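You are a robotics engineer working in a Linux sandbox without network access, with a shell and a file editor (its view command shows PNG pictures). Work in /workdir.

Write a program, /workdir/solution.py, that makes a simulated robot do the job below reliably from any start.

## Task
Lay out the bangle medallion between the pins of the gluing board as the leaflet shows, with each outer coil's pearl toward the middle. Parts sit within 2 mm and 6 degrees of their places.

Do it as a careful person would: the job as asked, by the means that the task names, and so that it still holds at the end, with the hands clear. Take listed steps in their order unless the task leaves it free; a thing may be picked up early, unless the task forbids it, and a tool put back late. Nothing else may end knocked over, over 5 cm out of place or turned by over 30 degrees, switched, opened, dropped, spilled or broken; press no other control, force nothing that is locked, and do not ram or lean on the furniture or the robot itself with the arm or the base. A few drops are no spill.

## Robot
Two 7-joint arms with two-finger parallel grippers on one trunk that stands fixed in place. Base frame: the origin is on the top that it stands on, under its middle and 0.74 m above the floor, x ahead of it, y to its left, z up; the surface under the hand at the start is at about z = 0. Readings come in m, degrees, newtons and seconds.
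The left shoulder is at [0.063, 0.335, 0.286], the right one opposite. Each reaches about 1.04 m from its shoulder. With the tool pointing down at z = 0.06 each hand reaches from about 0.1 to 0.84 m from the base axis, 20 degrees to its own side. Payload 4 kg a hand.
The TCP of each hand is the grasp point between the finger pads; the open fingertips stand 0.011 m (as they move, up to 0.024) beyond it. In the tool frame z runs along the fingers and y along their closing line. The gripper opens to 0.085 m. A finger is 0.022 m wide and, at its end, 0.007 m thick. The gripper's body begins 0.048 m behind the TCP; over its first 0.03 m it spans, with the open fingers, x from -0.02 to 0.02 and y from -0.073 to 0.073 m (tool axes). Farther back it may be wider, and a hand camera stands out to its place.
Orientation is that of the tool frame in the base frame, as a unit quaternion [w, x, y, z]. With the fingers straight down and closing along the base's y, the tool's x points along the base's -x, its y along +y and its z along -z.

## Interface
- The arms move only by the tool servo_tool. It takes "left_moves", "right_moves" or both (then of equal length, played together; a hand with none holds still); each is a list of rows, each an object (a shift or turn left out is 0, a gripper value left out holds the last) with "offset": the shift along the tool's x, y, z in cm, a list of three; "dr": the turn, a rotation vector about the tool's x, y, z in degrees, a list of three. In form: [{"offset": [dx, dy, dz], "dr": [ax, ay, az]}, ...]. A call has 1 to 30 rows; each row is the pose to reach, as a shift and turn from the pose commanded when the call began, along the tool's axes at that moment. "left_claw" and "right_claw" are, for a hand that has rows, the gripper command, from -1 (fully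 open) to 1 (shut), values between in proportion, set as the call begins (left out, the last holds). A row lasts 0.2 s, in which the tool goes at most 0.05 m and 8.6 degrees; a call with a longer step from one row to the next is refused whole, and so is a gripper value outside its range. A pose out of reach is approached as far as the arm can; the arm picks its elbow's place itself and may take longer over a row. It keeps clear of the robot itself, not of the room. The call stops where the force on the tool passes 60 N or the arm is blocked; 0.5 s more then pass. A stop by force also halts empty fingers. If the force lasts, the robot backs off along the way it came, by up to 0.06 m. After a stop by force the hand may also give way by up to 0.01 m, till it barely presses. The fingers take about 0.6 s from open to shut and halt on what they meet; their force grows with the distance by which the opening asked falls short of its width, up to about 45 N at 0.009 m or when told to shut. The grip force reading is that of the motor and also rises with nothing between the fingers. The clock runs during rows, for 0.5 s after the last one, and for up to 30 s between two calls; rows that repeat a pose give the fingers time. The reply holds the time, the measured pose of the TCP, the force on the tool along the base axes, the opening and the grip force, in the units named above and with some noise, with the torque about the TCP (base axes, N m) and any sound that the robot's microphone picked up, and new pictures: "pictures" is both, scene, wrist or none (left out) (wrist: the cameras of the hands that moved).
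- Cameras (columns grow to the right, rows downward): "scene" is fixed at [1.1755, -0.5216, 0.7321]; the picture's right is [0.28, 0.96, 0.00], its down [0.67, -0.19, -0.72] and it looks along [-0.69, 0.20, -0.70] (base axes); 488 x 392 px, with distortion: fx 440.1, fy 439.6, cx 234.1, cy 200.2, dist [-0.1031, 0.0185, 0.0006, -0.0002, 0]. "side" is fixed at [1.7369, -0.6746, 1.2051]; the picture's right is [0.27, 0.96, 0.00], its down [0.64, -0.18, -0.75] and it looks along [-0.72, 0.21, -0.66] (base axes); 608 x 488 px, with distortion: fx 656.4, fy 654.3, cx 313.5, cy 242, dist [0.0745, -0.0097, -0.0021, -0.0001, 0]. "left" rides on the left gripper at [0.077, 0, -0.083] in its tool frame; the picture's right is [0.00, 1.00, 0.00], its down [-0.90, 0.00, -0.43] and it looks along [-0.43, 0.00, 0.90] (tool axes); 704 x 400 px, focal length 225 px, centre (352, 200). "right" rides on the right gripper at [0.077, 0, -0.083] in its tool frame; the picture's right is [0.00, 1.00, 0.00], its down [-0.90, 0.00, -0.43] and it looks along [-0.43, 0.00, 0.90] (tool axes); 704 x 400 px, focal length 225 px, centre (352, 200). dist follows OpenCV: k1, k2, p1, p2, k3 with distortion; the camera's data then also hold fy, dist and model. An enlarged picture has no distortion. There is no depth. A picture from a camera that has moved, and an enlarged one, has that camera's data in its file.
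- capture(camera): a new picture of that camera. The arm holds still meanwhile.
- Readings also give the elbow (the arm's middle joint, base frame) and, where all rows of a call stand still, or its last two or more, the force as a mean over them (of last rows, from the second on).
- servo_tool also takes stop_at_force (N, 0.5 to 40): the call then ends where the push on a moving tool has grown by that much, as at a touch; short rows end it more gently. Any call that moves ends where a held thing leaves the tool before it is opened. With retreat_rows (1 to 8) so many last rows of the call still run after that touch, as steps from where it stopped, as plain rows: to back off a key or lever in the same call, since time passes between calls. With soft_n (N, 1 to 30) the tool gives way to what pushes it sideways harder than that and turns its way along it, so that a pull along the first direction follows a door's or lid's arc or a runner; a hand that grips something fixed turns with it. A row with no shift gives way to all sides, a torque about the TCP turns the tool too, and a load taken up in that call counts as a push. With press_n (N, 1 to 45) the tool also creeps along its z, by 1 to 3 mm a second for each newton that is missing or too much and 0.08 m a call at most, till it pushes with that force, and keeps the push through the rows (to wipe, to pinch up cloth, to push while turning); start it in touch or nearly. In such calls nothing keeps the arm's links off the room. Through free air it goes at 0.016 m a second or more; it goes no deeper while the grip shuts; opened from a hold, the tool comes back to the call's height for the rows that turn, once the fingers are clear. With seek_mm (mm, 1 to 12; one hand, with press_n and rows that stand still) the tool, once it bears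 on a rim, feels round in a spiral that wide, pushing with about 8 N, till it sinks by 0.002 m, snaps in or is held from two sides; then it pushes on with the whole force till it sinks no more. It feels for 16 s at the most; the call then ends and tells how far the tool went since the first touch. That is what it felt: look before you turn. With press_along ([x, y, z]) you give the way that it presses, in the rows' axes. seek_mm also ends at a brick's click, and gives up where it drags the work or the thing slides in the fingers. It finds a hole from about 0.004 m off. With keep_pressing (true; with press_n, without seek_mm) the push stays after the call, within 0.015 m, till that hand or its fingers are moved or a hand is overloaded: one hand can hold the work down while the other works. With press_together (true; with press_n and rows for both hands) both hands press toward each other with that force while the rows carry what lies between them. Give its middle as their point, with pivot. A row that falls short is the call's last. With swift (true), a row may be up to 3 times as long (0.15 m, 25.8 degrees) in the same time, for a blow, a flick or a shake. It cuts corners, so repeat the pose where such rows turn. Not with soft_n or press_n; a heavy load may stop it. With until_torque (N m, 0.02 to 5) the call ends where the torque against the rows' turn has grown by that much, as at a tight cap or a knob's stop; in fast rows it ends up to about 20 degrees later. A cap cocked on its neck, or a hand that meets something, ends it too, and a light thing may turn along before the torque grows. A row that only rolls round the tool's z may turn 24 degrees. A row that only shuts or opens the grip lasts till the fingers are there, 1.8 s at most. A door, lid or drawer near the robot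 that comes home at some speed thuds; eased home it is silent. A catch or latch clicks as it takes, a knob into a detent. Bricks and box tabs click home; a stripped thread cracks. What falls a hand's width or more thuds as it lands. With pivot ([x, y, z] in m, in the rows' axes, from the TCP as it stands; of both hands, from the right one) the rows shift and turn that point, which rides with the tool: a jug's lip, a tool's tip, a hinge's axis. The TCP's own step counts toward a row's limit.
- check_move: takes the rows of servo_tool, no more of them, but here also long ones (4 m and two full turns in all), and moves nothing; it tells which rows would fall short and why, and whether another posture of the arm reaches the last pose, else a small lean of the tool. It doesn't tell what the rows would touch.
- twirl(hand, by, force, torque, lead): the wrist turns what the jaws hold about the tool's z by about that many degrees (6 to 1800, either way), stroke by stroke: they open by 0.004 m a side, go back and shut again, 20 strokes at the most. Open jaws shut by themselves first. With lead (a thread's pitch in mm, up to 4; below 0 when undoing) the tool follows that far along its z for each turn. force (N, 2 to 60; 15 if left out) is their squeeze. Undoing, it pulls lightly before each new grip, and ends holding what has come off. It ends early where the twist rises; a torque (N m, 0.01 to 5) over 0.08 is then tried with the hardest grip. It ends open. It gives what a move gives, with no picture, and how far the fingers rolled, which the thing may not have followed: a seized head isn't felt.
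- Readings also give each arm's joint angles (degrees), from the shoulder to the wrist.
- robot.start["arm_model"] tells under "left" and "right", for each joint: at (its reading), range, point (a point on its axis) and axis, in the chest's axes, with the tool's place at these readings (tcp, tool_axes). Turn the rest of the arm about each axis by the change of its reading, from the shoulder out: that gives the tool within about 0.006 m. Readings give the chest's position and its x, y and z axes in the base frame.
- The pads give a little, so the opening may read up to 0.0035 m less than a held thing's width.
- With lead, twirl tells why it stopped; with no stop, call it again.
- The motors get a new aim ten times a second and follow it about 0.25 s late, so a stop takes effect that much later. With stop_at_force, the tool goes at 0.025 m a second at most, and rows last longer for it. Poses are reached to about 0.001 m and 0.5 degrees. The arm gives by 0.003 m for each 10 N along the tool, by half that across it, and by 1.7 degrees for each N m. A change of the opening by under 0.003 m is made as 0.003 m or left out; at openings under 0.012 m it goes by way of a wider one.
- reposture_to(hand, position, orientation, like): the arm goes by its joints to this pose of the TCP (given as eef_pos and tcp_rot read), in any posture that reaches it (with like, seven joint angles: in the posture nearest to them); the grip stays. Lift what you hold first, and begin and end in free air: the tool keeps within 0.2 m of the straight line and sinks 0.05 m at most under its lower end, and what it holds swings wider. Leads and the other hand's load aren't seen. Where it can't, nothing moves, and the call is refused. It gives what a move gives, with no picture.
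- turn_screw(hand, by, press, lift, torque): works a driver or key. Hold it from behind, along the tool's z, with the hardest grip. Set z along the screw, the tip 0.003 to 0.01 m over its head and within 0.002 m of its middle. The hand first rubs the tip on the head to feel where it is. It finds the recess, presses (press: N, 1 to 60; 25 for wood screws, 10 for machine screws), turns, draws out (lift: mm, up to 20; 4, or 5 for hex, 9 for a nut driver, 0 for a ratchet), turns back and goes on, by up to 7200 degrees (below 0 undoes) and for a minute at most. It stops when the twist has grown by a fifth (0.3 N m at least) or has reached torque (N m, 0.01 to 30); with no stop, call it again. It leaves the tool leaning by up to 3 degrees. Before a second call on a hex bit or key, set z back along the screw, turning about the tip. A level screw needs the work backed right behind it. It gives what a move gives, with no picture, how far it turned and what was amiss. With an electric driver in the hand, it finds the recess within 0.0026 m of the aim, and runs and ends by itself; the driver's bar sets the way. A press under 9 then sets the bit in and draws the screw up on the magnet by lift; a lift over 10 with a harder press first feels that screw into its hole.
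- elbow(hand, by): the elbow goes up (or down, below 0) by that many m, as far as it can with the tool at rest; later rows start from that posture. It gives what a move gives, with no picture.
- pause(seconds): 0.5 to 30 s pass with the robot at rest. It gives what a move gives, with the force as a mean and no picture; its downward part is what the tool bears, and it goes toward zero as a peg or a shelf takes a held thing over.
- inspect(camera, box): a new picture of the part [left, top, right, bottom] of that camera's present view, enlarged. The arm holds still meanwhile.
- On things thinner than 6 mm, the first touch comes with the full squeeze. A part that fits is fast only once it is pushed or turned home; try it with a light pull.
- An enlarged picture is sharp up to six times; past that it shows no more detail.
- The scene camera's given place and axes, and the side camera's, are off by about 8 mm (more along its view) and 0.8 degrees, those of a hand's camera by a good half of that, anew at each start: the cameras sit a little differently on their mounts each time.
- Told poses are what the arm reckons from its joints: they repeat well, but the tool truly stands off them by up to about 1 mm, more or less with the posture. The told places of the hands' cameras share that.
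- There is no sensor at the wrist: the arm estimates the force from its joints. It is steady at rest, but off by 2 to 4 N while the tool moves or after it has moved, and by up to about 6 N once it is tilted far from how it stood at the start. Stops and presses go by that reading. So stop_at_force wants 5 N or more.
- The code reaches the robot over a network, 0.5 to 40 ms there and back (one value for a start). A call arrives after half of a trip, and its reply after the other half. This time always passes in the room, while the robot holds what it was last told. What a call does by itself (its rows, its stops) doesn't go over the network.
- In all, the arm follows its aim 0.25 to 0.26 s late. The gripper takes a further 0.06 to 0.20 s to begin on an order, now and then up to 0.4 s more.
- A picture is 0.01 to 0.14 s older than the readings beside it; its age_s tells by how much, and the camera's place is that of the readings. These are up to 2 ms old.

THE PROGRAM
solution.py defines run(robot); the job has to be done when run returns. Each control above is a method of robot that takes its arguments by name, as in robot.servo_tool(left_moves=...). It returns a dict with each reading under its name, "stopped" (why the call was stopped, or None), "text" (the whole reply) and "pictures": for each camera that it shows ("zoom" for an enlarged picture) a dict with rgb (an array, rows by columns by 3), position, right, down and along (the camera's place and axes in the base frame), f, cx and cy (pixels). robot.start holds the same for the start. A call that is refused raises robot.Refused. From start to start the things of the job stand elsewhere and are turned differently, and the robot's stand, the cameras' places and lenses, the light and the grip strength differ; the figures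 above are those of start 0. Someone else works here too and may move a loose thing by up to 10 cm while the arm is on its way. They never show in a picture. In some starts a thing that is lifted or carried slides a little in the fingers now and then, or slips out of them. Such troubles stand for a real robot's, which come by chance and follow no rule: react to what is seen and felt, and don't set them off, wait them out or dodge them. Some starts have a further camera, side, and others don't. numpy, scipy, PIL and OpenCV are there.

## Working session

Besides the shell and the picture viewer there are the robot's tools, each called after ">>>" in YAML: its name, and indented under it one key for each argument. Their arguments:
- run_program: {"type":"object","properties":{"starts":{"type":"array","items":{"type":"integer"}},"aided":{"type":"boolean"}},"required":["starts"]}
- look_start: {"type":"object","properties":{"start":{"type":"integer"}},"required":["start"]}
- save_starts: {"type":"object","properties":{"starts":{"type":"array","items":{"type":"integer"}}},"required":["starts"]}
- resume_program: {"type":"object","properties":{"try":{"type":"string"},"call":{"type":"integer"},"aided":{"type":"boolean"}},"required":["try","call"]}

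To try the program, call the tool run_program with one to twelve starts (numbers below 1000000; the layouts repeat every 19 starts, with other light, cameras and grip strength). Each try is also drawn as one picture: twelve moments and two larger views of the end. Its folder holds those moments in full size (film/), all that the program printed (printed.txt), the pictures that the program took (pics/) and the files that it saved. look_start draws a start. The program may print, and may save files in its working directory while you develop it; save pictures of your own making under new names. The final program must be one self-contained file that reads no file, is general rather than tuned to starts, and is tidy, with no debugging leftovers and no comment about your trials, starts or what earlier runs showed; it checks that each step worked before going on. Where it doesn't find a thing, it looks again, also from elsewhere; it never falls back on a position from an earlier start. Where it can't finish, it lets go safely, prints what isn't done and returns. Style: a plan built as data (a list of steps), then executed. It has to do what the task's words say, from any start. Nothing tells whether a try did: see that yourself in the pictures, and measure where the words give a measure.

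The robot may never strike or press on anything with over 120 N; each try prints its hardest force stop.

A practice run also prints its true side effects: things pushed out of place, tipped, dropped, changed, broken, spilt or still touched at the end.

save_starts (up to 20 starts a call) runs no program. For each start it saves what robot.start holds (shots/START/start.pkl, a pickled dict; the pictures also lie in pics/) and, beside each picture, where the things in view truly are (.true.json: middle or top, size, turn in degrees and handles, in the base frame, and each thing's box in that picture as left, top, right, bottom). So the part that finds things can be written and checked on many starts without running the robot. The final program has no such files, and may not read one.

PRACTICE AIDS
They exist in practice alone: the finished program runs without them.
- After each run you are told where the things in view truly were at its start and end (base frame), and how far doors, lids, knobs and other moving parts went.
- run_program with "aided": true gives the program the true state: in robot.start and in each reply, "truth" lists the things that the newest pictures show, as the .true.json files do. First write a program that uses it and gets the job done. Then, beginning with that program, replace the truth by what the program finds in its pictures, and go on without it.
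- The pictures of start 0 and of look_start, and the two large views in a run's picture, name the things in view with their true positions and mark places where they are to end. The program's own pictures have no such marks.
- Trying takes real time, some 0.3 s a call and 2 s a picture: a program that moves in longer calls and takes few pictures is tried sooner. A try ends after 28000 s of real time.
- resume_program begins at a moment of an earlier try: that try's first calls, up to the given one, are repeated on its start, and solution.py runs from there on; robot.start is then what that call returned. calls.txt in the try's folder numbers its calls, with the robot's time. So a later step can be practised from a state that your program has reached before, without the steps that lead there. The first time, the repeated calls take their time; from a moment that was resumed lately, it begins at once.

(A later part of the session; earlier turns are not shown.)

```bash
cd /workdir; cat src/80_job.py
```

```text
# ---------------------------------------------------------------- the work

class Job:
    def __init__(self, robot):
        self.robot = robot
        self.arm = self.board = self.leaflet = None
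        self.views = []     # those of the last survey
        self.rests, self.stands, self.loose = [], [], []
        self.fallen = []    # where a part that has left the fingers may lie
        self.laid, self.doubtful = [], set()    # steps; the doubtful ones lie only near their seats
        self.held = None    # a Part whose frame is given in the tool's
        self.grips = []     # the tool poses at which the present step has taken hold so far
        self.awkward = []   # the places at which it has found parts that it can't get at
        self.handled = False    # whether a part has been moved since the review began

    # ------------------------------------------------------------ getting ready

    def prepare(self):
        """Find the board, give the work to the nearer arm, calibrate its camera and survey the table."""
        pictures = self.robot.start["pictures"].values()
        guesses = sorted((spot_board(View(picture), (400, 0), 900, 2.0) for picture in pictures), key=lambda g: -g[0])
        arms = [Arm(self.robot, side) for side in ("left", "right")]
        for _, self.board in guesses:
            self.arm, idle = sorted(arms, key=lambda arm: length(arm.shoulder - origin(self.board)))
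            try:
                idle.park()
                self.arm.lift(LOOK_HEIGHT)
                self.arm.move(tool_pose([*origin(self.board)[:2], LOOK_HEIGHT], self.outward() + 90))
                self.arm.home = self.arm.reply
                self.seek_board()
                self.calibrate()
                self.survey()
                return
            except Setback as setback:
                print(f"Getting ready: {setback}.")
        raise Setback("the work can't be made out")

    def outward(self):
        return bearing(origin(self.board) - self.arm.shoulder)

    def seek_board(self):
        """Find the board roughly. With parts on it its two ends look alike, and then the lesser turn counts."""
        for twist in (90, 270):
            self.travel(self.arm.viewpoint(origin(self.board), 330, self.outward() + twist, ahead=12), opening=WIDEST)
            score, board = spot_board(self.arm.look(), origin(self.board), 300, 1.0)
            if score > (0.3 if self.laid else 0.55):
                reverse = self.laid and abs(yaw_of(inverse(self.board) @ board)) > 90
                self.board = board @ about(Z, 180 if reverse else 0)
                return
        raise Setback("the gluing board isn't in sight")

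    def look_over_board(self):
        """Measure the board's place from above, seeking it first if it has been moved."""
        for _ in range(2):
            view = self.look_down_at(self.board, 125)
            found = view and refit_board(view, self.board, self.taken())
            if found and found.share > 0.5:
                self.board = level(origin(found.frame), yaw_of(found.frame))
                return
            self.seek_board()
        raise Setback("the board's marks can't be made out")

    def calibrate(self):
        """Look at the board from all round to learn how the camera sits on the hand."""
        arm, sightings = self.arm, []
        for twist, tilt in ((90, 0), (135, -25), (180, 0), (225, 20), (270, 0)):
            arm.move(arm.viewpoint(origin(self.board), 200, self.outward() + twist, tilt, 10))
            view = arm.look(origin(self.board), 85)
            found = refit_board(view, self.board)
            if found.count > 120:
                sightings.append((view.told, inverse(view.camera) @ found.frame))
                arm.mount, self.board = solve_mount(sightings)
                colour = np.nanmedian(view.colours(apply(found.frame, lattice(*[np.arange(-20, 21, 4)] * 2, [0]))[None])[0], 0)
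                arm.cast = arm.cast + colour - colour.mean() - CREAM
        if len(sightings) < 4:
            raise Setback("the board's marks can't be made out")

    def survey(self):
        """Map the leaflet, the holders and the loose parts from above the board."""
        arm, middle, views, points = self.arm, origin(self.board) * [1, 1, 0], [], []
        arm.move(raised(arm.tool, 30), pace=15, opening=WIDEST)
        for twist, shifts in ((270, (-1, 1)), (90, (1, -1))):
            heading, pair = self.outward() + twist, []
            for shift in shifts:
                aside = shift * toward(self.outward())
                self.travel(arm.viewpoint(middle + 50 * aside, 400, heading))
                pair.append(arm.look())
                views.append(arm.look(middle + 200 * aside + 130 * toward(heading), 210))
            points.append(stereo_points(*pair))
        if self.leaflet is None:
            points = np.vstack(points)
            self.leaflet = find_leaflet(points[length(points[:, :2] - middle[:2]) < WORK_HALF + 100])
        self.views, self.loose = views, [part for part in self.loose if part.traced]
        for kind in dict.fromkeys(step.kind for step in PLAN):
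            missing = (sum(step.kind is kind and step not in self.laid for step in PLAN)
                       - sum(part.kind is kind for part in self.loose))
            for frame, view in islice(self.sightings(kind), max(missing, 0)):
                self.note(Part(kind, frame), view)

    def sightings(self, kind):
        """The frames at which the last survey may show a part not yet known, likeliest first, each with its view."""
        screen, given = self.relief(0), []
        finds = [(score + 0.15 * (height == BOARD_HEIGHT) + 0.1 * (height == STAND_HEIGHT), frame, view)
                 for view in self.views for height in kind.levels
                 for score, frame in spot(view, kind, level([*origin(self.board)[:2], height]), WORK_HALF, 1.25)]
        for _, frame, view in sorted(finds, key=lambda find: -find[0]):
            sight = np.linspace(origin(frame) + 25 * Z, origin(view.camera), 40)
            if (self.may_lie(frame) and self.is_new(kind, frame) and screen.gap(np.eye(4), sight) > 0
                    and all(apart(frame, other) > 14 for other in given)):
                given.append(frame)
                yield frame, view

    def taken(self):
        """Where the parts lie, in the board's frame."""
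        return [step.seat for step in self.laid] + [inverse(self.board) @ part.frame for part in self.loose]

    def may_lie(self, frame):
        """Whether a frame has the board's height just where it is over the board."""
        local = origin(inverse(self.board) @ frame)
        return (np.abs(local[:2]) < BOARD_HALF).all() == (origin(frame)[2] > BOARD_HEIGHT - 1)

    def is_new(self, kind, frame):
        """Whether a part there would be none of those known, nor a piece of one."""
        alike = {COIL: (COIL, CENTRE), PEARL: (PEARL, COIL)}.get(kind, (kind,))
        loose = [part.frame for part in self.loose if part.kind in alike]
        laid = [self.board @ step.seat for step in self.laid if step.kind in alike]
        return (all(apart(frame, other) > 0.7 * kind.radius + 12 for other in loose)
                and all(apart(frame, other) > 12 or origin(frame - other)[2] > 0.65 * kind.body[0][1] for other in laid))

    def note(self, part, view):
        """Enter a loose part, and the holder that it lies on."""
        self.loose.append(part)
        if part.kind is PEARL and part.traced:
            self.stands = [other for other in self.stands if apart(other, part.frame) > 16]
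            if abs(origin(part.frame)[2] - STAND_HEIGHT) < 2:
                self.stands.append(level([*origin(part.frame)[:2], 0]))
        rest = find_rest(view, part.frame) if part.kind is BANGLE else None
        if rest is not None:
            self.rests = [other for other in self.rests if apart(other, rest) > 40] + [rest]

    def relief(self, margin, without=None):
        relief = Relief(origin(self.board), margin)
        relief.add_block(self.board, BOARD_HALF, 0)
        relief.add_post(pose(self.arm.shoulder), 55, 0)
        for x, y, radius, height in PINS:
            relief.add_post(self.board @ pose((x, y, 0)), radius, height)
        for stand in self.stands:
            relief.add_post(stand, 14, STAND_HEIGHT)
        for rest in self.rests:
            relief.add_block(rest, (60, 25), 7)
            for side in (-1, 1):
                relief.add_block(rest @ pose(17 * side * Y), (60, 3), REST_HEIGHT)
        for part in self.loose + [Part(step.kind, self.board @ step.seat) for step in self.laid]:
            for radius, height in part.kind.body if part is not without else ():
                relief.add_post(part.frame, radius, height)
        if self.leaflet is not None:
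            relief.add_leaflet(*self.leaflet)
        return relief

    # ------------------------------------------------------------ moving about

    def travel(self, goal, **options):
        """Move through free air, by way of another pose if something stands in the straight way."""
        self.arm.straighten()
        arm, start, relief = self.arm, self.arm.tool, self.relief(2)
        widths = (arm.opening, options.get("opening", arm.opening))
        skin = hand_skin(min(widths), max(widths))
        if self.held:
            skin = np.vstack([skin, apply(self.held.frame, circle(self.held.kind.radius, 16).points)])
        room = min(6, relief.gap(start, skin) - 1, relief.gap(goal, skin) - 1)

        def clear(first, second):
            poses = arm.path(first, second, 10)
            return arm.spans(poses[:-1]).all() and relief.gap(poses, skin).min() > room

        pace = 25 if self.held else 40
        if not clear(start, goal):
            straight = arm.path(start, goal, 10)
            shifts = pose(lattice(*[np.arange(-150, 151, 50)] * 2, (0, 25, 70, 150)))
            stops = np.concatenate([shifts @ end for end in (start, straight[len(straight) // 2], goal)])
            detours = length(origin(stops - start)) + length(origin(stops - goal)) + origin(stops)[:, 2]
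            usable = arm.spans(stops) & (relief.gap(stops, skin) > room)
            stop = next((stop for stop in stops[usable][np.argsort(detours[usable])]
                         if clear(start, stop) and clear(stop, goal)), None)
            if stop is None:
                raise Setback("there is no clear way")
            arm.move(stop, pace)
        arm.move(goal, pace, **options)

    def look_down_at(self, frame, radius, slant=3, twist=None):
        """A close picture from as near that slant and twist as the arm and the room allow; None if they allow none."""
        arm = self.arm
        heading, tilt, distance = lattice(np.arange(0, 360, 10), np.arange(-50, 21, 10), (165, 200, 250, 320)).T
        tools = arm.viewpoint(origin(frame), distance, heading, tilt, np.clip(slant - tilt, 3, 30))
        cost = arm.strain(tools) + distance / 25 + np.abs(arm.twist_of(tools) - (twist or arm.twist_of(arm.tool))) / 60
        cost[self.relief(4).gap(tools, hand_skin(30, WIDEST)) < 15] = np.inf
        if np.isinf(cost.min()):
            return None
        self.travel(tools[cost.argmin()], opening=WIDEST)
        return arm.look(origin(frame), radius)

    def hover(self, tool):
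        """The pose straight above at which the hand and its load pass over the work."""
        lowest = apply(tool, hand_skin(0, 0))[:, 2].min()
        if self.held:
            lowest = min(lowest, origin(tool @ self.held.frame)[2])
        return raised(tool, max(CARRY_HEIGHT - lowest, 12))

    # ------------------------------------------------------------ choosing poses

    def releases(self, step, held, reliefs):
        """The tool poses that leave a part held like this on its seat, and their costs."""
        seats = self.board @ step.seat @ about(Z, np.arange(0, 360, 360 if step.keyed else 7.5))
        tools = seats @ inverse(held)
        skin = hand_skin(step.kind.width, step.kind.width + RELEASE_ROOM)
        drop, wary_drop = (np.maximum(1.0 - relief.gap(tools, skin), 0.4) for relief in reliefs)
        tools = raised(tools, drop)
        cost = self.arm.strain(tools) + (drop + 0.2 * wary_drop) * (2 if step.keyed else 0.2)
        return tools, np.where(drop < LONGEST_DROP, cost, np.inf)

    def grips_on(self, part):
        """The tool poses that could take the part, were it alone, and their costs."""
        arm, kind = self.arm, part.kind
        heading, tilt, aside, depth = lattice(
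            np.arange(0, 360, 5), np.arange(-55, 46, 5), (-1, -0.8, 0, 0.8, 1), (0.75, 1, 1.4, 1.8)).T
        cost = 3 * aside ** 2 + 8 * np.abs(depth - 1) + np.maximum(tilt, 0) / 3
        aside, depth = aside * (PAD_HALF - 0.8 * kind.bite), depth * kind.bite
        contact = np.column_stack([aside, 0 * tilt, fingertip(kind.width) - depth])
        tools = tool_pose(origin(part.frame @ pose(kind.waist * Z)), heading, tilt) @ pose(-contact)
        cost += arm.strain(tools) + np.abs(arm.twist_of(tools) - arm.twist_of(arm.tool)) / 120
        cost += 60 * np.abs(tools[:, :3, 1] @ part.frame[:3, 2])
        for earlier in self.grips:
            cost += 8 * (apart(tools, earlier) < 30) * (np.abs(wrapped(heading - heading_of(earlier))) < 20)
        corners = apply(inverse(part.frame) @ tools, lattice([-PAD_HALF, PAD_HALF], [0], [fingertip(kind.width)]))
        usable = np.isfinite(cost + arm.strain(raised(tools, 40))) & (corners[..., 2].min(1) >= kind.lowest)
        return tools[usable], cost[usable]

    def choose_grip(self, step, part):
        """The tool pose and the opening that take the part best, given what stands about it and where it has to go."""
        tools, plain_cost = self.grips_on(part)
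        close, near, wide = (self.relief(margin, part) for margin in MARGINS)
        least, best, width = np.inf, None, part.kind.width
        for room, surcharge in APPROACHES:
            cost, skin = plain_cost + surcharge, hand_skin(width, width + room)
            for batch in np.array_split(np.argsort(cost), len(cost) // 100 + 1):
                if not len(batch) or cost[batch[0]] >= least:
                    break
                lack = np.maximum(0.5 - close.gap(tools[batch], skin), 0)
                cost[batch] += np.where(lack > part.kind.graze, np.inf, 10 * lack)
                for relief, penalty in ((near, 5), (wide, 3)):
                    cost[batch] += np.where(relief.gap(tools[batch], skin) < 0.5, penalty, 0)
                for index in batch[cost[batch] < least]:
                    held = inverse(tools[index]) @ part.frame
                    total = cost[index] + self.releases(step, held, (close, near))[1].min()
                    if total < least:
                        least, best = total, (tools[index], width + room)
        if best is None:
            self.awkward.append(part.frame)
            raise Setback("the fingers can't get at it")
        return best

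    def choose_release(self, step):
        tools, cost = self.releases(step, self.held.frame, [self.relief(margin) for margin in MARGINS[:2]])
        cost = cost + np.abs(self.arm.twist_of(tools) - self.arm.twist_of(self.arm.tool)) / 60
        if np.isinf(cost.min()):
            raise Setback("it can't be set down as it is held")
        return tools[cost.argmin()]

    # ------------------------------------------------------------ one step

    def make_out(self, view, kind, near, doubt):
        """A loose part of this kind near a frame, at whatever height and lean it lies; or None."""
        guesses = [level([*origin(near)[:2], height]) for height in kind.levels]
        guesses = [near] + [guess for guess in guesses if self.may_lie(guess)]
        if kind is COIL:
            guesses += list(guesses[-1] @ TUMBLES)
        fits, new = [], []
        for found in filter(None, (locate(view, kind, guess, doubt) for guess in guesses)):
            fits.append(found)
            new.append(self.is_new(kind, found.frame))
            if new[-1] and found.share > 0.93:
                break
        best = [found for found, is_new in zip(fits, new) if is_new and all(
            other.count <= found.count or apart(other.frame, found.frame) > 12 for other in fits)]
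        return Part(kind, max(best, key=lambda found: found.count).frame, traced=True) if best else None

    def leads(self, step):
        """Places to seek the step's part: where it fell or was last seen, then those that a new survey shows."""
        def preference(part):
            return (sum(apart(part.frame, place) < 10 for place in self.awkward), not part.traced,
                    apart(part.frame, self.board @ step.seat))

        def known():
            for part in sorted((part for part in self.loose if part.kind is step.kind), key=preference):
                self.loose.remove(part)
                yield part.frame

        fallen, self.fallen = self.fallen, []
        yield from fallen or islice(known(), 1)
        self.survey()
        yield from known()
        yield from (frame for frame, _ in islice(self.sightings(step.kind), 8))

    def seek(self, step):
        """A loose part for the step, seen from close by; or None."""
        for lead in self.leads(step):
            view = self.look_down_at(lead, step.kind.radius + 22, step.kind.slant)
            part = view and self.make_out(view, step.kind, lead, 14)
            if part:
                self.note(part, view)
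                return part
        return None

    def find(self, step):
        part = self.seek(step)
        if not part:
            raise Setback(f"no loose {step.kind.name} is in sight")
        return part

    def behold(self, kind, frame):
        """The part at about that frame, seen from where the hand is; or None."""
        return locate(self.arm.look(origin(frame @ pose(kind.waist * Z)), kind.radius + 8), kind, frame)

    def pick(self, step, part):
        arm, kind = self.arm, part.kind
        for _ in range(3):
            (grip, opening), planned = self.choose_grip(step, part), part.frame
            try:
                self.travel(self.hover(grip), opening=opening)
            except Setback:
                self.grips.append(grip)
                raise
            found = self.behold(kind, planned)
            if not found:
                raise Setback("it is no longer where it was")
            part.frame = grounded(kind, steadied(found.frame, planned))
            if length(origin(part.frame - planned)) < 2.5 and length(turn_of(inverse(planned) @ part.frame)) < 5:
                break
        self.grips.append(pose(origin(part.frame - planned)) @ grip)
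        if not arm.lower(self.grips[-1]):
            raise Setback("the fingers met something")
        arm.grasp(kind.width, kind.force)
        if not arm.holds:
            arm.set_opening(opening)
            raise Setback("the fingers closed on nothing")
        self.held = Part(kind, inverse(arm.tool) @ part.frame)
        self.loose.remove(part)
        arm.move(self.hover(arm.aim), pace=10)

    def check_hold(self):
        """See how the part sits in the fingers now."""
        frame = self.arm.tool @ self.held.frame
        found = self.behold(self.held.kind, frame) if self.arm.holds else None
        if not found:
            raise Setback("it isn't to be seen in the fingers")
        self.held.frame = inverse(self.arm.tool) @ steadied(found.frame, frame)

    def check_board(self, step):
        """Measure the board's place about a seat anew, in this posture of the arm."""
        view = self.arm.look(apply(self.board, [0.7 * origin(step.seat)])[0], 85)
        curves = board_curves(view, self.board, self.taken())
        found = fit([view], curves, self.board, (1.5, 0.7, 0.15, 0.7), (2.5, 1.5, 1, 0.7))
        if found.share < 0.3:
            raise Setback("the board isn't where it was")
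        self.board = level(origin(found.frame), yaw_of(found.frame))

    def place(self, step):
        arm = self.arm
        self.travel(self.hover(self.choose_release(step)))
        self.check_board(step)
        for _ in range(5):
            self.check_hold()
            goal = self.choose_release(step)
            height, turn = origin(arm.tool - goal)[2], length(turn_of(inverse(goal) @ arm.tool))
            if height < 1.5 and apart(arm.tool, goal) < 1.5 and turn < 2 and arm.settle(goal):
                break
            if height < 7:
                arm.move(raised(arm.aim, 10 - height), pace=10)
            arm.move(raised(goal, 10), pace=10)
            arm.settle(raised(goal, 10))
            if not arm.lower(goal):
                arm.move(raised(arm.tool, 8), pace=10)
        else:
            raise Setback("it doesn't go down between the pins")
        return self.let_go(self.board @ step.seat)

    def let_go(self, landing):
        """Open the fingers and lift them; gives the part, which counts as loose at its landing place."""
        part = Part(self.held.kind, landing, traced=True)
        self.arm.set_opening(part.kind.width + RELEASE_ROOM)
        self.held = None
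        self.loose.append(part)
        self.arm.move(self.hover(self.arm.aim), pace=8)
        return part

    def free_bangle(self, step, part):
        """Push a bangle that leans on a pin or a coil from within, up over those below it, so that it falls into place."""
        arm, lying = self.arm, inverse(self.board) @ part.frame
        self.travel(tool_pose(origin(self.board) + 65 * Z, self.outward() + 180), opening=CENTRE.width + 4.5)
        self.check_board(step)
        seat, frame = self.board @ step.seat, self.board @ lying
        downhill = bearing(origin(seat - frame) + 25 * frame[:3, 2])
        slack = np.sqrt(BANGLE_BORE ** 2 - (arm.opening / 2 + 7) ** 2) - PAD_HALF
        depth = max(origin(lying)[2] - BANGLE_BORE * np.sin(np.radians(lean_of(lying))) - 1, DISC + 1)
        middles = tool_pose(origin(self.board) + (depth + fingertip(arm.opening)) * Z, downhill + np.array([0, 180]))
        shift, climb = apart(frame, seat), max(origin(step.seat)[2] + 1 - depth, 0)
        beyond, rise = np.transpose([(-3 - shift, 0), (-shift, 0), (-shift / 2, climb / 2), (0, climb), (2.3, climb)])
        push = (pose(np.outer(slack + beyond, toward(downhill)) + np.outer(rise, Z))
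                @ middles[arm.strain(middles).argmin()])
        self.travel(self.hover(push[0]))
        if arm.lower(push[0]):
            arm.follow(push[1:], stop_at_force=8)
            arm.move(raised(push[0], climb), pace=3)
        arm.move(self.hover(arm.aim), pace=8)

    def pinch(self, step):
        """Shut the fingers about the seat from two sides; that centres a fluffy part better than sight can."""
        arm, kind = self.arm, step.kind

        def around(turn):
            middle = origin(self.board @ step.seat) + (kind.waist - 5 + fingertip(kind.width)) * Z
            return tool_pose(middle, self.outward() + turn)

        for turn in (135, 225):
            self.travel(self.hover(around(turn)), opening=kind.width + 24)
            self.check_board(step)
            if arm.lower(around(turn)):
                arm.grasp(kind.width, kind.force)
                arm.set_opening(kind.width + 14)
            arm.move(self.hover(arm.aim), pace=8)

    def measure(self, step, part):
        """Measure a part that lies about its seat against the board; whether it is seen there."""
        if step.kind is BANGLE:
            views, guess = [], inverse(self.board) @ part.frame
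            for twist in sorted((90, 270), key=lambda twist: abs(twist - self.arm.twist_of(self.arm.tool))):
                view = self.look_down_at(self.board @ step.seat, 45, 30, twist)
                if not view:
                    return False
                self.check_board(step)
                view.told = inverse(self.board) @ view.told
                views.append(view)
            found = top_bangle(views, step.seat, guess)
        else:
            self.check_board(step)
            found = self.behold(step.kind, part.frame)
        if found:
            part.frame = self.board @ found.frame if step.kind is BANGLE else found.frame
        return bool(found)

    def attempt(self, step, lenience):
        """One try at a step; gives the part and whether it is then seen on its seat."""
        def done():
            return self.measure(step, part) and seated(step, self.board, part.frame, lenience)

        part = self.find(step)
        close = apart(part.frame, self.board @ step.seat) < 9
        if close and done():
            return part, True
        self.handled = True
        if close and step.kind is BANGLE:
            self.free_bangle(step, part)
        elif not (close and step.pinched):
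            self.pick(step, part)
            part = self.place(step)
        if step.pinched:
            self.pinch(step)
        part.frame = self.board @ step.seat
        return part, done()

    def recover(self):
        """Get the hand up and empty after a setback."""
        arm, held = self.arm, self.held
        trail = arm.trail[::-2]
        arm.follow(arm.path(arm.aim, raised(arm.aim, 4), 4))
        if held and not arm.holds:
            self.held = None
            for tool in trail:
                below = level(origin(tool @ held.frame) * [1, 1, 0])
                if all(apart(below, other) > 10 for other in self.fallen):
                    self.fallen.append(raised(below, 0 if self.may_lie(below) else BOARD_HEIGHT))
        arm.straighten()
        arm.move(self.hover(arm.aim), pace=10)
        if self.held:
            self.travel(self.hover(self.grips[-1]))
            arm.lower(raised(self.grips[-1], 0.5))
            self.let_go(arm.tool @ held.frame)

    def work(self, step, strict):
        """Carry out a step, with the closer limits for so many tries; after a setback, take stock and start afresh."""
        self.grips, self.awkward, setbacks, shaken = [], [], 0, False
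        for attempt in range(ATTEMPTS):
            try:
                if shaken:
                    self.recover()
                    self.look_over_board()
                if shaken and setbacks > 1:
                    self.survey()
                shaken = False
                part, done = self.attempt(step, 0 if attempt < strict else LENIENCE)
                if done:
                    return self.enter(step, part)
                print(f"{step.name}: it doesn't lie on its seat yet.")
            except (Setback, self.robot.Refused) as setback:
                print(f"{step.name}: {setback}.")
                setbacks, shaken = setbacks + 1, True
        self.recover()
        part = self.find(step)
        if not seated(step, self.board, part.frame, 3):
            raise Setback(f"the {step.name} can't be laid")
        self.enter(step, part)
        self.doubtful.add(step)

    def enter(self, step, part):
        self.loose.remove(part)
        self.laid.append(step)
        self.doubtful.discard(step)

    def review(self):
        """Look at each part again and put it right if need be; whether all could be left as it was."""
        self.handled = False
        self.look_over_board()
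        for step in PLAN:
            if not step.covered and step not in self.doubtful:
                self.laid.remove(step)
                self.loose.append(Part(step.kind, self.board @ step.seat, traced=True))
                self.work(step, strict=0)
        return not self.handled

    def retire(self):
        """Let go of what is held and take the hand clear of the work."""
        try:
            self.recover()
            self.travel(tool_pose([*origin(self.board)[:2], 200], self.outward() + 180), opening=WIDEST)
        except (Setback, self.robot.Refused) as setback:
            print(f"The hand can't be taken clear: {setback}.")


def steadied(frame, earlier):
    """A part's new frame, its turn averaged with the earlier one where the change is within what pictures can tell."""
    turn = yaw_of(inverse(earlier) @ frame)
    return frame @ about(Z, -turn / 2) if abs(turn) < 4.5 else frame


def grounded(kind, frame):
    """A part's frame, brought halfway to the height that it must have if it lies flat at one of its levels."""
    misses = origin(frame)[2] - np.array(kind.levels)
    miss = misses[np.abs(misses).argmin()]
    return raised(frame, -0.5 * miss) if abs(miss) < 2 and lean_of(frame) < 3 else frame


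def seated(step, board, frame, lenience):
    """Whether a part lies on its seat, within the step's limits widened by the lenience."""
    miss = inverse(board @ step.seat) @ frame
    return (apart(miss, pose()) < step.play + lenience and abs(origin(miss)[2]) < step.rise + lenience
            and max(lean_of(miss) - 1, abs(yaw_of(miss)) * step.keyed) < 3.5 + 2.5 * lenience)


def run(robot):
    job = Job(robot)
    try:
        job.prepare()
        for step in PLAN:
            if step.kind.elusive:
                job.seek(step)
        for step in PLAN:
            job.work(step, strict=3)
        for _ in range(2):
            if job.review():
                break
    except (Setback, robot.Refused) as setback:
        print(f"Stopping: {setback}.")
    job.retire()
    left = [step.name for step in PLAN if step not in job.laid or step in job.doubtful]
    print(f"Not done, or not seen to be: {', '.join(left)}." if left else "The medallion is laid out.")
```

```bash
cd /workdir; cat src/00_head.py src/10_geometry.py src/20_view.py src/30_fit.py src/40_board.py
```

```text
"""Lay out the bangle medallion between the pins of the gluing board.

Lengths are in mm and angles in degrees. Poses are 4 x 4 matrices in the base frame.
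One arm does the job, guided by the camera on its hand: it finds the board, calibrates
the camera on it, surveys the table and then works through PLAN, part by part.
"""
from dataclasses import dataclass, replace
from itertools import islice

import cv2
import numpy as np
from scipy import ndimage, optimize
from scipy.spatial.transform import Rotation


class Setback(Exception):
    """An attempt went wrong in a way that another attempt may put right."""


# ---------------------------------------------------------------- geometry

X, Y, Z = np.eye(3)
inverse = np.linalg.inv


def pose(position=(0, 0, 0), turn=(0, 0, 0)):
    """Poses from positions and rotation vectors; leading axes broadcast."""
    position, turn = np.broadcast_arrays(np.asarray(position, float), np.asarray(turn, float))
    result = np.zeros(position.shape[:-1] + (4, 4))
    rotation = Rotation.from_rotvec(np.radians(turn).reshape(-1, 3)).as_matrix()
    result[..., :3, :3] = rotation.reshape(position.shape + (3,))
    result[..., :3, 3] = position
    result[..., 3, 3] = 1
    return result


def about(axis, angle):
    return pose(turn=np.multiply.outer(angle, axis))


def level(position, yaw=0.0):
    return pose(position, np.multiply.outer(yaw, Z))


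def raised(frame, height):
    return pose(np.multiply.outer(height, Z)) @ frame


def origin(frame):
    return frame[..., :3, 3]


def turn_of(frame):
    return Rotation.from_matrix(frame[..., :3, :3]).as_rotvec(degrees=True)


def yaw_of(frame):
    return bearing(frame[..., :2, 0])


def lean_of(frame):
    return np.degrees(np.arccos(np.clip(np.abs(frame[..., 2, 2]), 0, 1)))


def apply(frame, points):
    return np.asarray(points, float) @ np.swapaxes(frame[..., :3, :3], -1, -2) + frame[..., None, :3, 3]


def bearing(vector):
    return np.degrees(np.arctan2(vector[..., 1], vector[..., 0]))


def toward(angle):
    angle = np.radians(angle)
    return np.stack([np.cos(angle), np.sin(angle), 0 * angle], -1)


def wrapped(angle):
    return (angle + 180) % 360 - 180


def length(vector):
    return np.linalg.norm(vector, axis=-1)


def unit(vector):
    return vector / length(vector)[..., None]


def apart(first, second):
    """Level distance between two poses."""
    return length(origin(first)[..., :2] - origin(second)[..., :2])


def lattice(*axes):
    return np.stack(np.meshgrid(*axes, indexing="ij"), -1).reshape(-1, len(axes)).astype(float)


# ---------------------------------------------------------------- pictures

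# A tone is a weighted sum of the logarithms of red, green and blue.
BRIGHT = (1 / 3, 1 / 3, 1 / 3)
WARM = (1, 0, -1)
PINK = (1, -2, 1)
GREEN = (-1, 1, 0)
RED = (1, -1, 0)
BROWN = (2 / 3, -1 / 3, -4 / 3)


class View:
    """A picture with its camera: mount is its true pose in its told one, cast its colour cast."""

    def __init__(self, picture, mount=np.eye(4), cast=0.0):
        self.rgb = np.ascontiguousarray(picture["rgb"], np.uint8)
        axes = np.array([picture["right"], picture["down"], picture["along"]], float).T
        self.told = pose(1000 * np.array(picture["position"]), Rotation.from_matrix(axes).as_rotvec(degrees=True))
        self.mount = mount
        self.focal = np.array([picture["f"], picture.get("fy", picture["f"])])
        self.middle = np.array([picture["cx"], picture["cy"]])
        self.distortion = picture.get("dist", (0, 0))[:2]
        self.logs = cv2.GaussianBlur(np.log(self.rgb + np.float32(10)), (0, 0), 0.7) - np.float32(cast)

    @property
    def camera(self):
        return self.told @ self.mount

    def pixels(self, points):
        seen = apply(inverse(self.camera), points)
        flat = seen[..., :2] / np.maximum(seen[..., 2:], 1e-3)
        square = np.minimum((flat ** 2).sum(-1, keepdims=True), 1.5)
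        flat = flat * (1 + self.distortion[0] * square + self.distortion[1] * square ** 2)
        return np.clip(flat * self.focal + self.middle, -1e4, 1e4)

    def rays(self, pixels):
        return unit(np.column_stack([(pixels - self.middle) / self.focal, np.ones(len(pixels))]) @ self.camera[:3, :3].T)

    def grain(self, point):
        """What one pixel measures at that point."""
        return max((point - origin(self.camera)) @ self.camera[:3, 2], 20.0) / self.focal[0]

    def colours(self, points, blur=0.0):
        """Log colours at an array of points of shape (rows, columns, 3); NaN outside the picture."""
        logs = cv2.GaussianBlur(self.logs, (0, 0), blur) if blur > 0.7 else self.logs
        where = self.pixels(points).astype(np.float32)
        return cv2.remap(logs, where, None, cv2.INTER_LINEAR, borderValue=(np.nan,) * 3)


class Chart:
    """A view redrawn as a square map of the xy plane of a frame."""

    def __init__(self, view, frame, half, step):
        self.frame, self.step, self.count = frame, step, int(half / step)
        ticks = np.arange(-self.count, self.count + 1) * step
        self.points = apply(frame, lattice(ticks, ticks, [0])).reshape(len(ticks), len(ticks), 3)
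        logs = view.colours(self.points, 0.4 * step / view.grain(origin(frame)))
        self.seen = np.isfinite(logs).all(-1)
        fill = np.median(logs[self.seen], 0) if self.seen.any() else 0
        self.logs = np.where(self.seen[..., None], logs, fill).astype(np.float32)

    def tone(self, weights):
        return self.logs @ np.float32(weights)

    def band(self, image, inner, outer, weight=np.ones_like):
        """The mean of the image over a ring about each cell, weighted by a function of the angle round it."""
        reach = int(outer / self.step) + 1
        rows, columns = np.ogrid[-reach:reach + 1, -reach:reach + 1]
        radius = np.hypot(rows, columns) * self.step
        kernel = np.clip(np.minimum(radius - inner if inner else np.inf, outer - radius) / self.step + 0.5, 0, 1)
        return cv2.filter2D(np.float32(image), -1, np.float32(kernel * weight(np.arctan2(columns, rows)) / kernel.sum()))

    def roundness(self, inner, outer):
        """How far the lines in a ring about each cell run round that cell; 1 at best."""
        bright = self.tone(BRIGHT)
        slope = (cv2.Sobel(bright, -1, 0, 1) + 1j * cv2.Sobel(bright, -1, 1, 0)) / (8 * self.step)
        lines = slope ** 2 / (np.abs(slope) ** 2 + 0.03 ** 2)
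        return (self.band(lines.real, inner, outer, lambda angle: np.cos(2 * angle))
                + self.band(lines.imag, inner, outer, lambda angle: np.sin(2 * angle)))

    def peaks(self, score, spacing, least):
        """The cells of the local maxima of a score, best first."""
        top = ndimage.maximum_filter(score, 2 * int(spacing / self.step) + 1)
        cells = np.argwhere((score == top) & (score > least) & self.seen)
        return cells[np.argsort(-score[tuple(cells.T)])]

    def read(self, image, cells):
        cells = np.clip(np.rint(cells).astype(int), 0, 2 * self.count)
        return image[cells[..., 0], cells[..., 1]]

    def frame_at(self, cell, yaw=0.0):
        return self.frame @ level(np.append((np.asarray(cell) - self.count) * self.step, 0), yaw)


# ---------------------------------------------------------------- fitting outlines to pictures

@dataclass
class Curve:
    """A dark line (side 0), or a border whose tone is higher inside (1) or outside (-1); with no tone, any border."""
    points: np.ndarray
    tangents: np.ndarray
    tone: tuple = BRIGHT
    contrast: float = 0.08
    side: int = 0
    swell: float = 0.0          # the border of a tube or ball lies this far out from the points
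    ground: tuple = (-9, 9)     # the warmth allowed on both sides of it
    blur: float = 0.0           # for a border with broad, even ground on both sides
    upper: bool = False         # only where it faces upward, for a thing that lies on others of its colour


@dataclass
class Fit:
    frame: np.ndarray
    share: float                # of the curves' points in view, those that the pictures bear out
    count: int


def circle(radius, count, centre=(0, 0, 0), **traits):
    angles = np.arange(count) * 360 / count
    return Curve(centre + radius * toward(angles), toward(angles + 90), **traits)


def trace(view, curve, frame, reach):
    """Seek a curve within reach of where the frame puts it.

    Gives a row for each point found: the point, the normal of the plane of sight in which it
    was found and that plane's distance from the base origin; also how many points were in view.
    """
    eye = origin(view.camera)
    points, tangents = apply(frame, curve.points), curve.tangents @ frame[:3, :3].T
    outward = unit(np.cross(tangents, eye - points))
    step = max(view.grain(origin(frame)) / 2, 0.05)
    flank = max(int(round(max(1.5 * curve.blur, 0.3 if curve.side else 0.55) / step)), 3 if curve.side else 5)
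    span = int(reach / step) + 2
    offsets = np.arange(-span - flank, span + flank + 1) * step + curve.swell
    colours = view.colours(points[:, None] + offsets[:, None] * outward[:, None])
    if curve.blur:
        colours = ndimage.gaussian_filter1d(colours, curve.blur / step, axis=1, mode="nearest")
    inner, middle, outer = colours[:, :-2 * flank], colours[:, flank:-flank], colours[:, 2 * flank:]
    if curve.tone is None:
        strength = shape = length(inner - outer)
    elif curve.side:
        strength = shape = curve.side * (inner - outer) @ curve.tone
    else:
        strength = np.minimum((inner - middle) @ curve.tone, (outer - middle) @ curve.tone)
        shape = ((inner + outer) / 2 - middle) @ curve.tone
    allowed = (colours @ WARM > curve.ground[0]) & (colours @ WARM < curve.ground[1])
    strength = np.where(allowed[:, :-2 * flank] & allowed[:, 2 * flank:], strength, 0)
    nearness = 1 - 0.4 * np.abs(np.arange(-span, span + 1)) / span
    best = np.clip(np.argmax(np.nan_to_num(strength) * nearness, 1), 1, 2 * span - 1)
    rows = np.arange(len(points))
    before, at, after = (shape[rows, best + k] for k in (-1, 0, 1))
    nudge = np.clip(0.5 * (before - after) / np.minimum(before - 2 * at + after, -1e-6), -2, 2)
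    in_view = np.isfinite(middle[:, span, 0]) & (curve.side * outward[:, 2] > (0.1 if curve.upper else -2))
    found = in_view & (strength[rows, best] > curve.contrast) & np.isfinite(nudge)
    spots = points + (offsets[best + flank] + step * nudge)[:, None] * outward
    normals = unit(np.cross(tangents, eye - spots))
    table = np.column_stack([curve.points, normals, normals @ eye - curve.swell])
    return table[found], int(in_view.sum())


def fit(views, curves, guess, slack, reaches):
    """Refine a pose on the views. slack tells how far the guess may be off in its own axes: across, up, lean, yaw."""
    axes = np.kron(np.eye(2), guess[:3, :3])
    stiffness = axes * np.array(slack, float)[[0, 0, 1, 2, 2, 3]] ** -2 @ axes.T
    frame = guess
    for reach in reaches:
        traces = [trace(view, curve, frame, reach) for view in views for curve in curves]
        local, normals, distances = np.split(np.vstack([table for table, _ in traces]), [3, 6], 1)
        for _ in range(6):
            points = apply(frame, local)
            misses = (normals * points).sum(1) - distances[:, 0]
            slopes = np.hstack([normals, np.radians(np.cross(points - origin(frame), normals))])
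            weighted = slopes.T * 6 / (1 + (4 * misses / reach) ** 2)
            drift = np.append(origin(frame) - origin(guess), turn_of(frame @ inverse(guess)))
            change = -np.linalg.solve(weighted @ slopes + stiffness, weighted @ misses + stiffness @ drift)
            frame = pose(origin(frame) + change[:3], change[3:]) @ pose(-origin(frame)) @ frame
    count = int((np.abs(misses) < 0.45 * reaches[-1]).sum())
    return Fit(frame, count / max(sum(seen for _, seen in traces), 1), count)


# ---------------------------------------------------------------- the board

# The board's frame lies in the middle of its top, with x toward the post.
BOARD_HEIGHT = 18.0
BOARD_HALF = np.array([130.0, 80.0])
CREAM = np.array([0.12, 0.05, -0.17])    # its log colour, less the brightness
SLOT_ANGLES = np.arange(8) * 45.0
SLOTS = 49.1 * toward(SLOT_ANGLES)
POST = np.array([88.93, 0, 0])
NEST = np.array([-85.6, 0, 0])
THICK_PINS = 38.5 * toward(SLOT_ANGLES + 22.5)
THIN_PINS = np.vstack([63.95 * toward(SLOT_ANGLES + 9.75), 63.95 * toward(SLOT_ANGLES - 9.75),
                       NEST + 21.45 * toward(np.array([70, 110, 180, 250, 290.0]))])
# Rows of x, y, radius and height.
PINS = np.array([(*pin[:2], *size) for pins, size in (
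    (THICK_PINS, (4.2, 10.5)), (THICK_PINS, (3.2, 13)), (THIN_PINS, (1.6, 5.5)), ([POST], (16, 5.5))) for pin in pins])
PRINTED_CIRCLES = [(np.zeros(3), 33.4), (POST, 23.9), (NEST, 19.9), *((slot, 14.9) for slot in SLOTS)]


def board_curves(view, board, taken):
    """The printed circles and the post's foot but for the seats taken, and the edges seen against the table."""
    def free(centre):
        return all(apart(pose(centre), seat) > 5 for seat in taken)

    curves = [circle(radius, int(2.2 * radius), centre, contrast=0.06, ground=(0.12, 0.58))
              for centre, radius in PRINTED_CIRCLES if free(centre)]
    eye = origin(inverse(board) @ view.camera)
    if free(POST):
        facing = bearing(eye - POST) + np.linspace(-80, 80, 24)
        curves.append(Curve(POST + 16 * toward(facing), toward(facing + 90), BROWN, 0.2, 1, blur=0.4))
    for quarter in range(4):
        outward, along = toward(90.0 * quarter), toward(90.0 * quarter + 90)
        distance, half = np.roll(BOARD_HALF, quarter)
        if eye @ outward < distance - 5:
            points = distance * outward + np.outer(np.arange(8 - half, half - 7, 4), along)
            curves.append(Curve(points, np.tile(along, (len(points), 1)), WARM, 0.08, 1, -0.35, (-0.3, 0.58), 0.8))
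    return curves


def likeness(samples, pattern):
    samples = samples - samples.mean(-1, keepdims=True)
    return samples @ unit(pattern - pattern.mean()) / (length(samples) + 1e-3)


def spot_board(view, around, half, step):
    """How well the best place for the board matches the view (1 at best), and that rough pose."""
    chart = Chart(view, level([*around[:2], BOARD_HEIGHT]), half, step)
    spots = lattice(np.arange(-146, 147, 4), np.arange(-94, 95, 4), [0])
    inside = (np.abs(spots[:, :2]) < BOARD_HALF).all(1)
    brown = (length(spots - POST) < 16) | (length(spots[:, None] - THICK_PINS).min(1) < 4.5)
    warm, bright, dusky = chart.tone(WARM), chart.tone(BRIGHT), chart.tone(BROWN)
    yaws = np.arange(0, 360, step)
    offsets = apply(about(Z, yaws), spots - POST)[..., :2] / step
    best = (0.0, chart.frame)
    for cell in chart.peaks(chart.band(dusky, 0, 13) - chart.band(dusky, 21, 30), 15, 0.2)[:20]:
        scores = (likeness(chart.read(warm, cell + offsets), inside + 1.5 * brown)
                  - likeness(chart.read(bright, cell + offsets[:, inside]), 1.0 * brown[inside])) / 2
        if scores.max() > best[0]:
            best = (scores.max(), chart.frame_at(cell, yaws[scores.argmax()]) @ pose(-POST))
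    return best


def refit_board(view, guess, taken=()):
    """The board's pose in a view, from a guess that may be off by a finger's width."""
    curves, shifts = board_curves(view, guess, taken), lattice([-8, 0, 8], [-8, 0, 8], [0])
    return max((fit([view], curves, start, (10, 8, 1.5, 5), (5, 3, 2, 1.2, 0.8)) for start in guess @ pose(shifts)),
               key=lambda found: found.count)


def solve_mount(sightings):
    """The camera's mount and the board's pose that best agree with pairs of (told camera, board in camera)."""
    marks = lattice([-60, 60], [-40, 40], [0])
    first = sightings[0][0] @ sightings[0][1]

    def unpack(values):
        return pose(values[:3], values[3:6]), level(values[6:9], values[9])

    def misses(values):
        mount, board = unpack(values)
        seen = [apply(told @ mount @ board_seen, marks) - apply(board, marks) for told, board_seen in sightings]
        return np.concatenate([np.ravel(seen), values[:3] / 8, values[3:6], [values[8] - BOARD_HEIGHT]])

    answer = optimize.least_squares(misses, [0] * 6 + [*origin(first), yaw_of(first)], loss="soft_l1")
    return unpack(answer.x)
```

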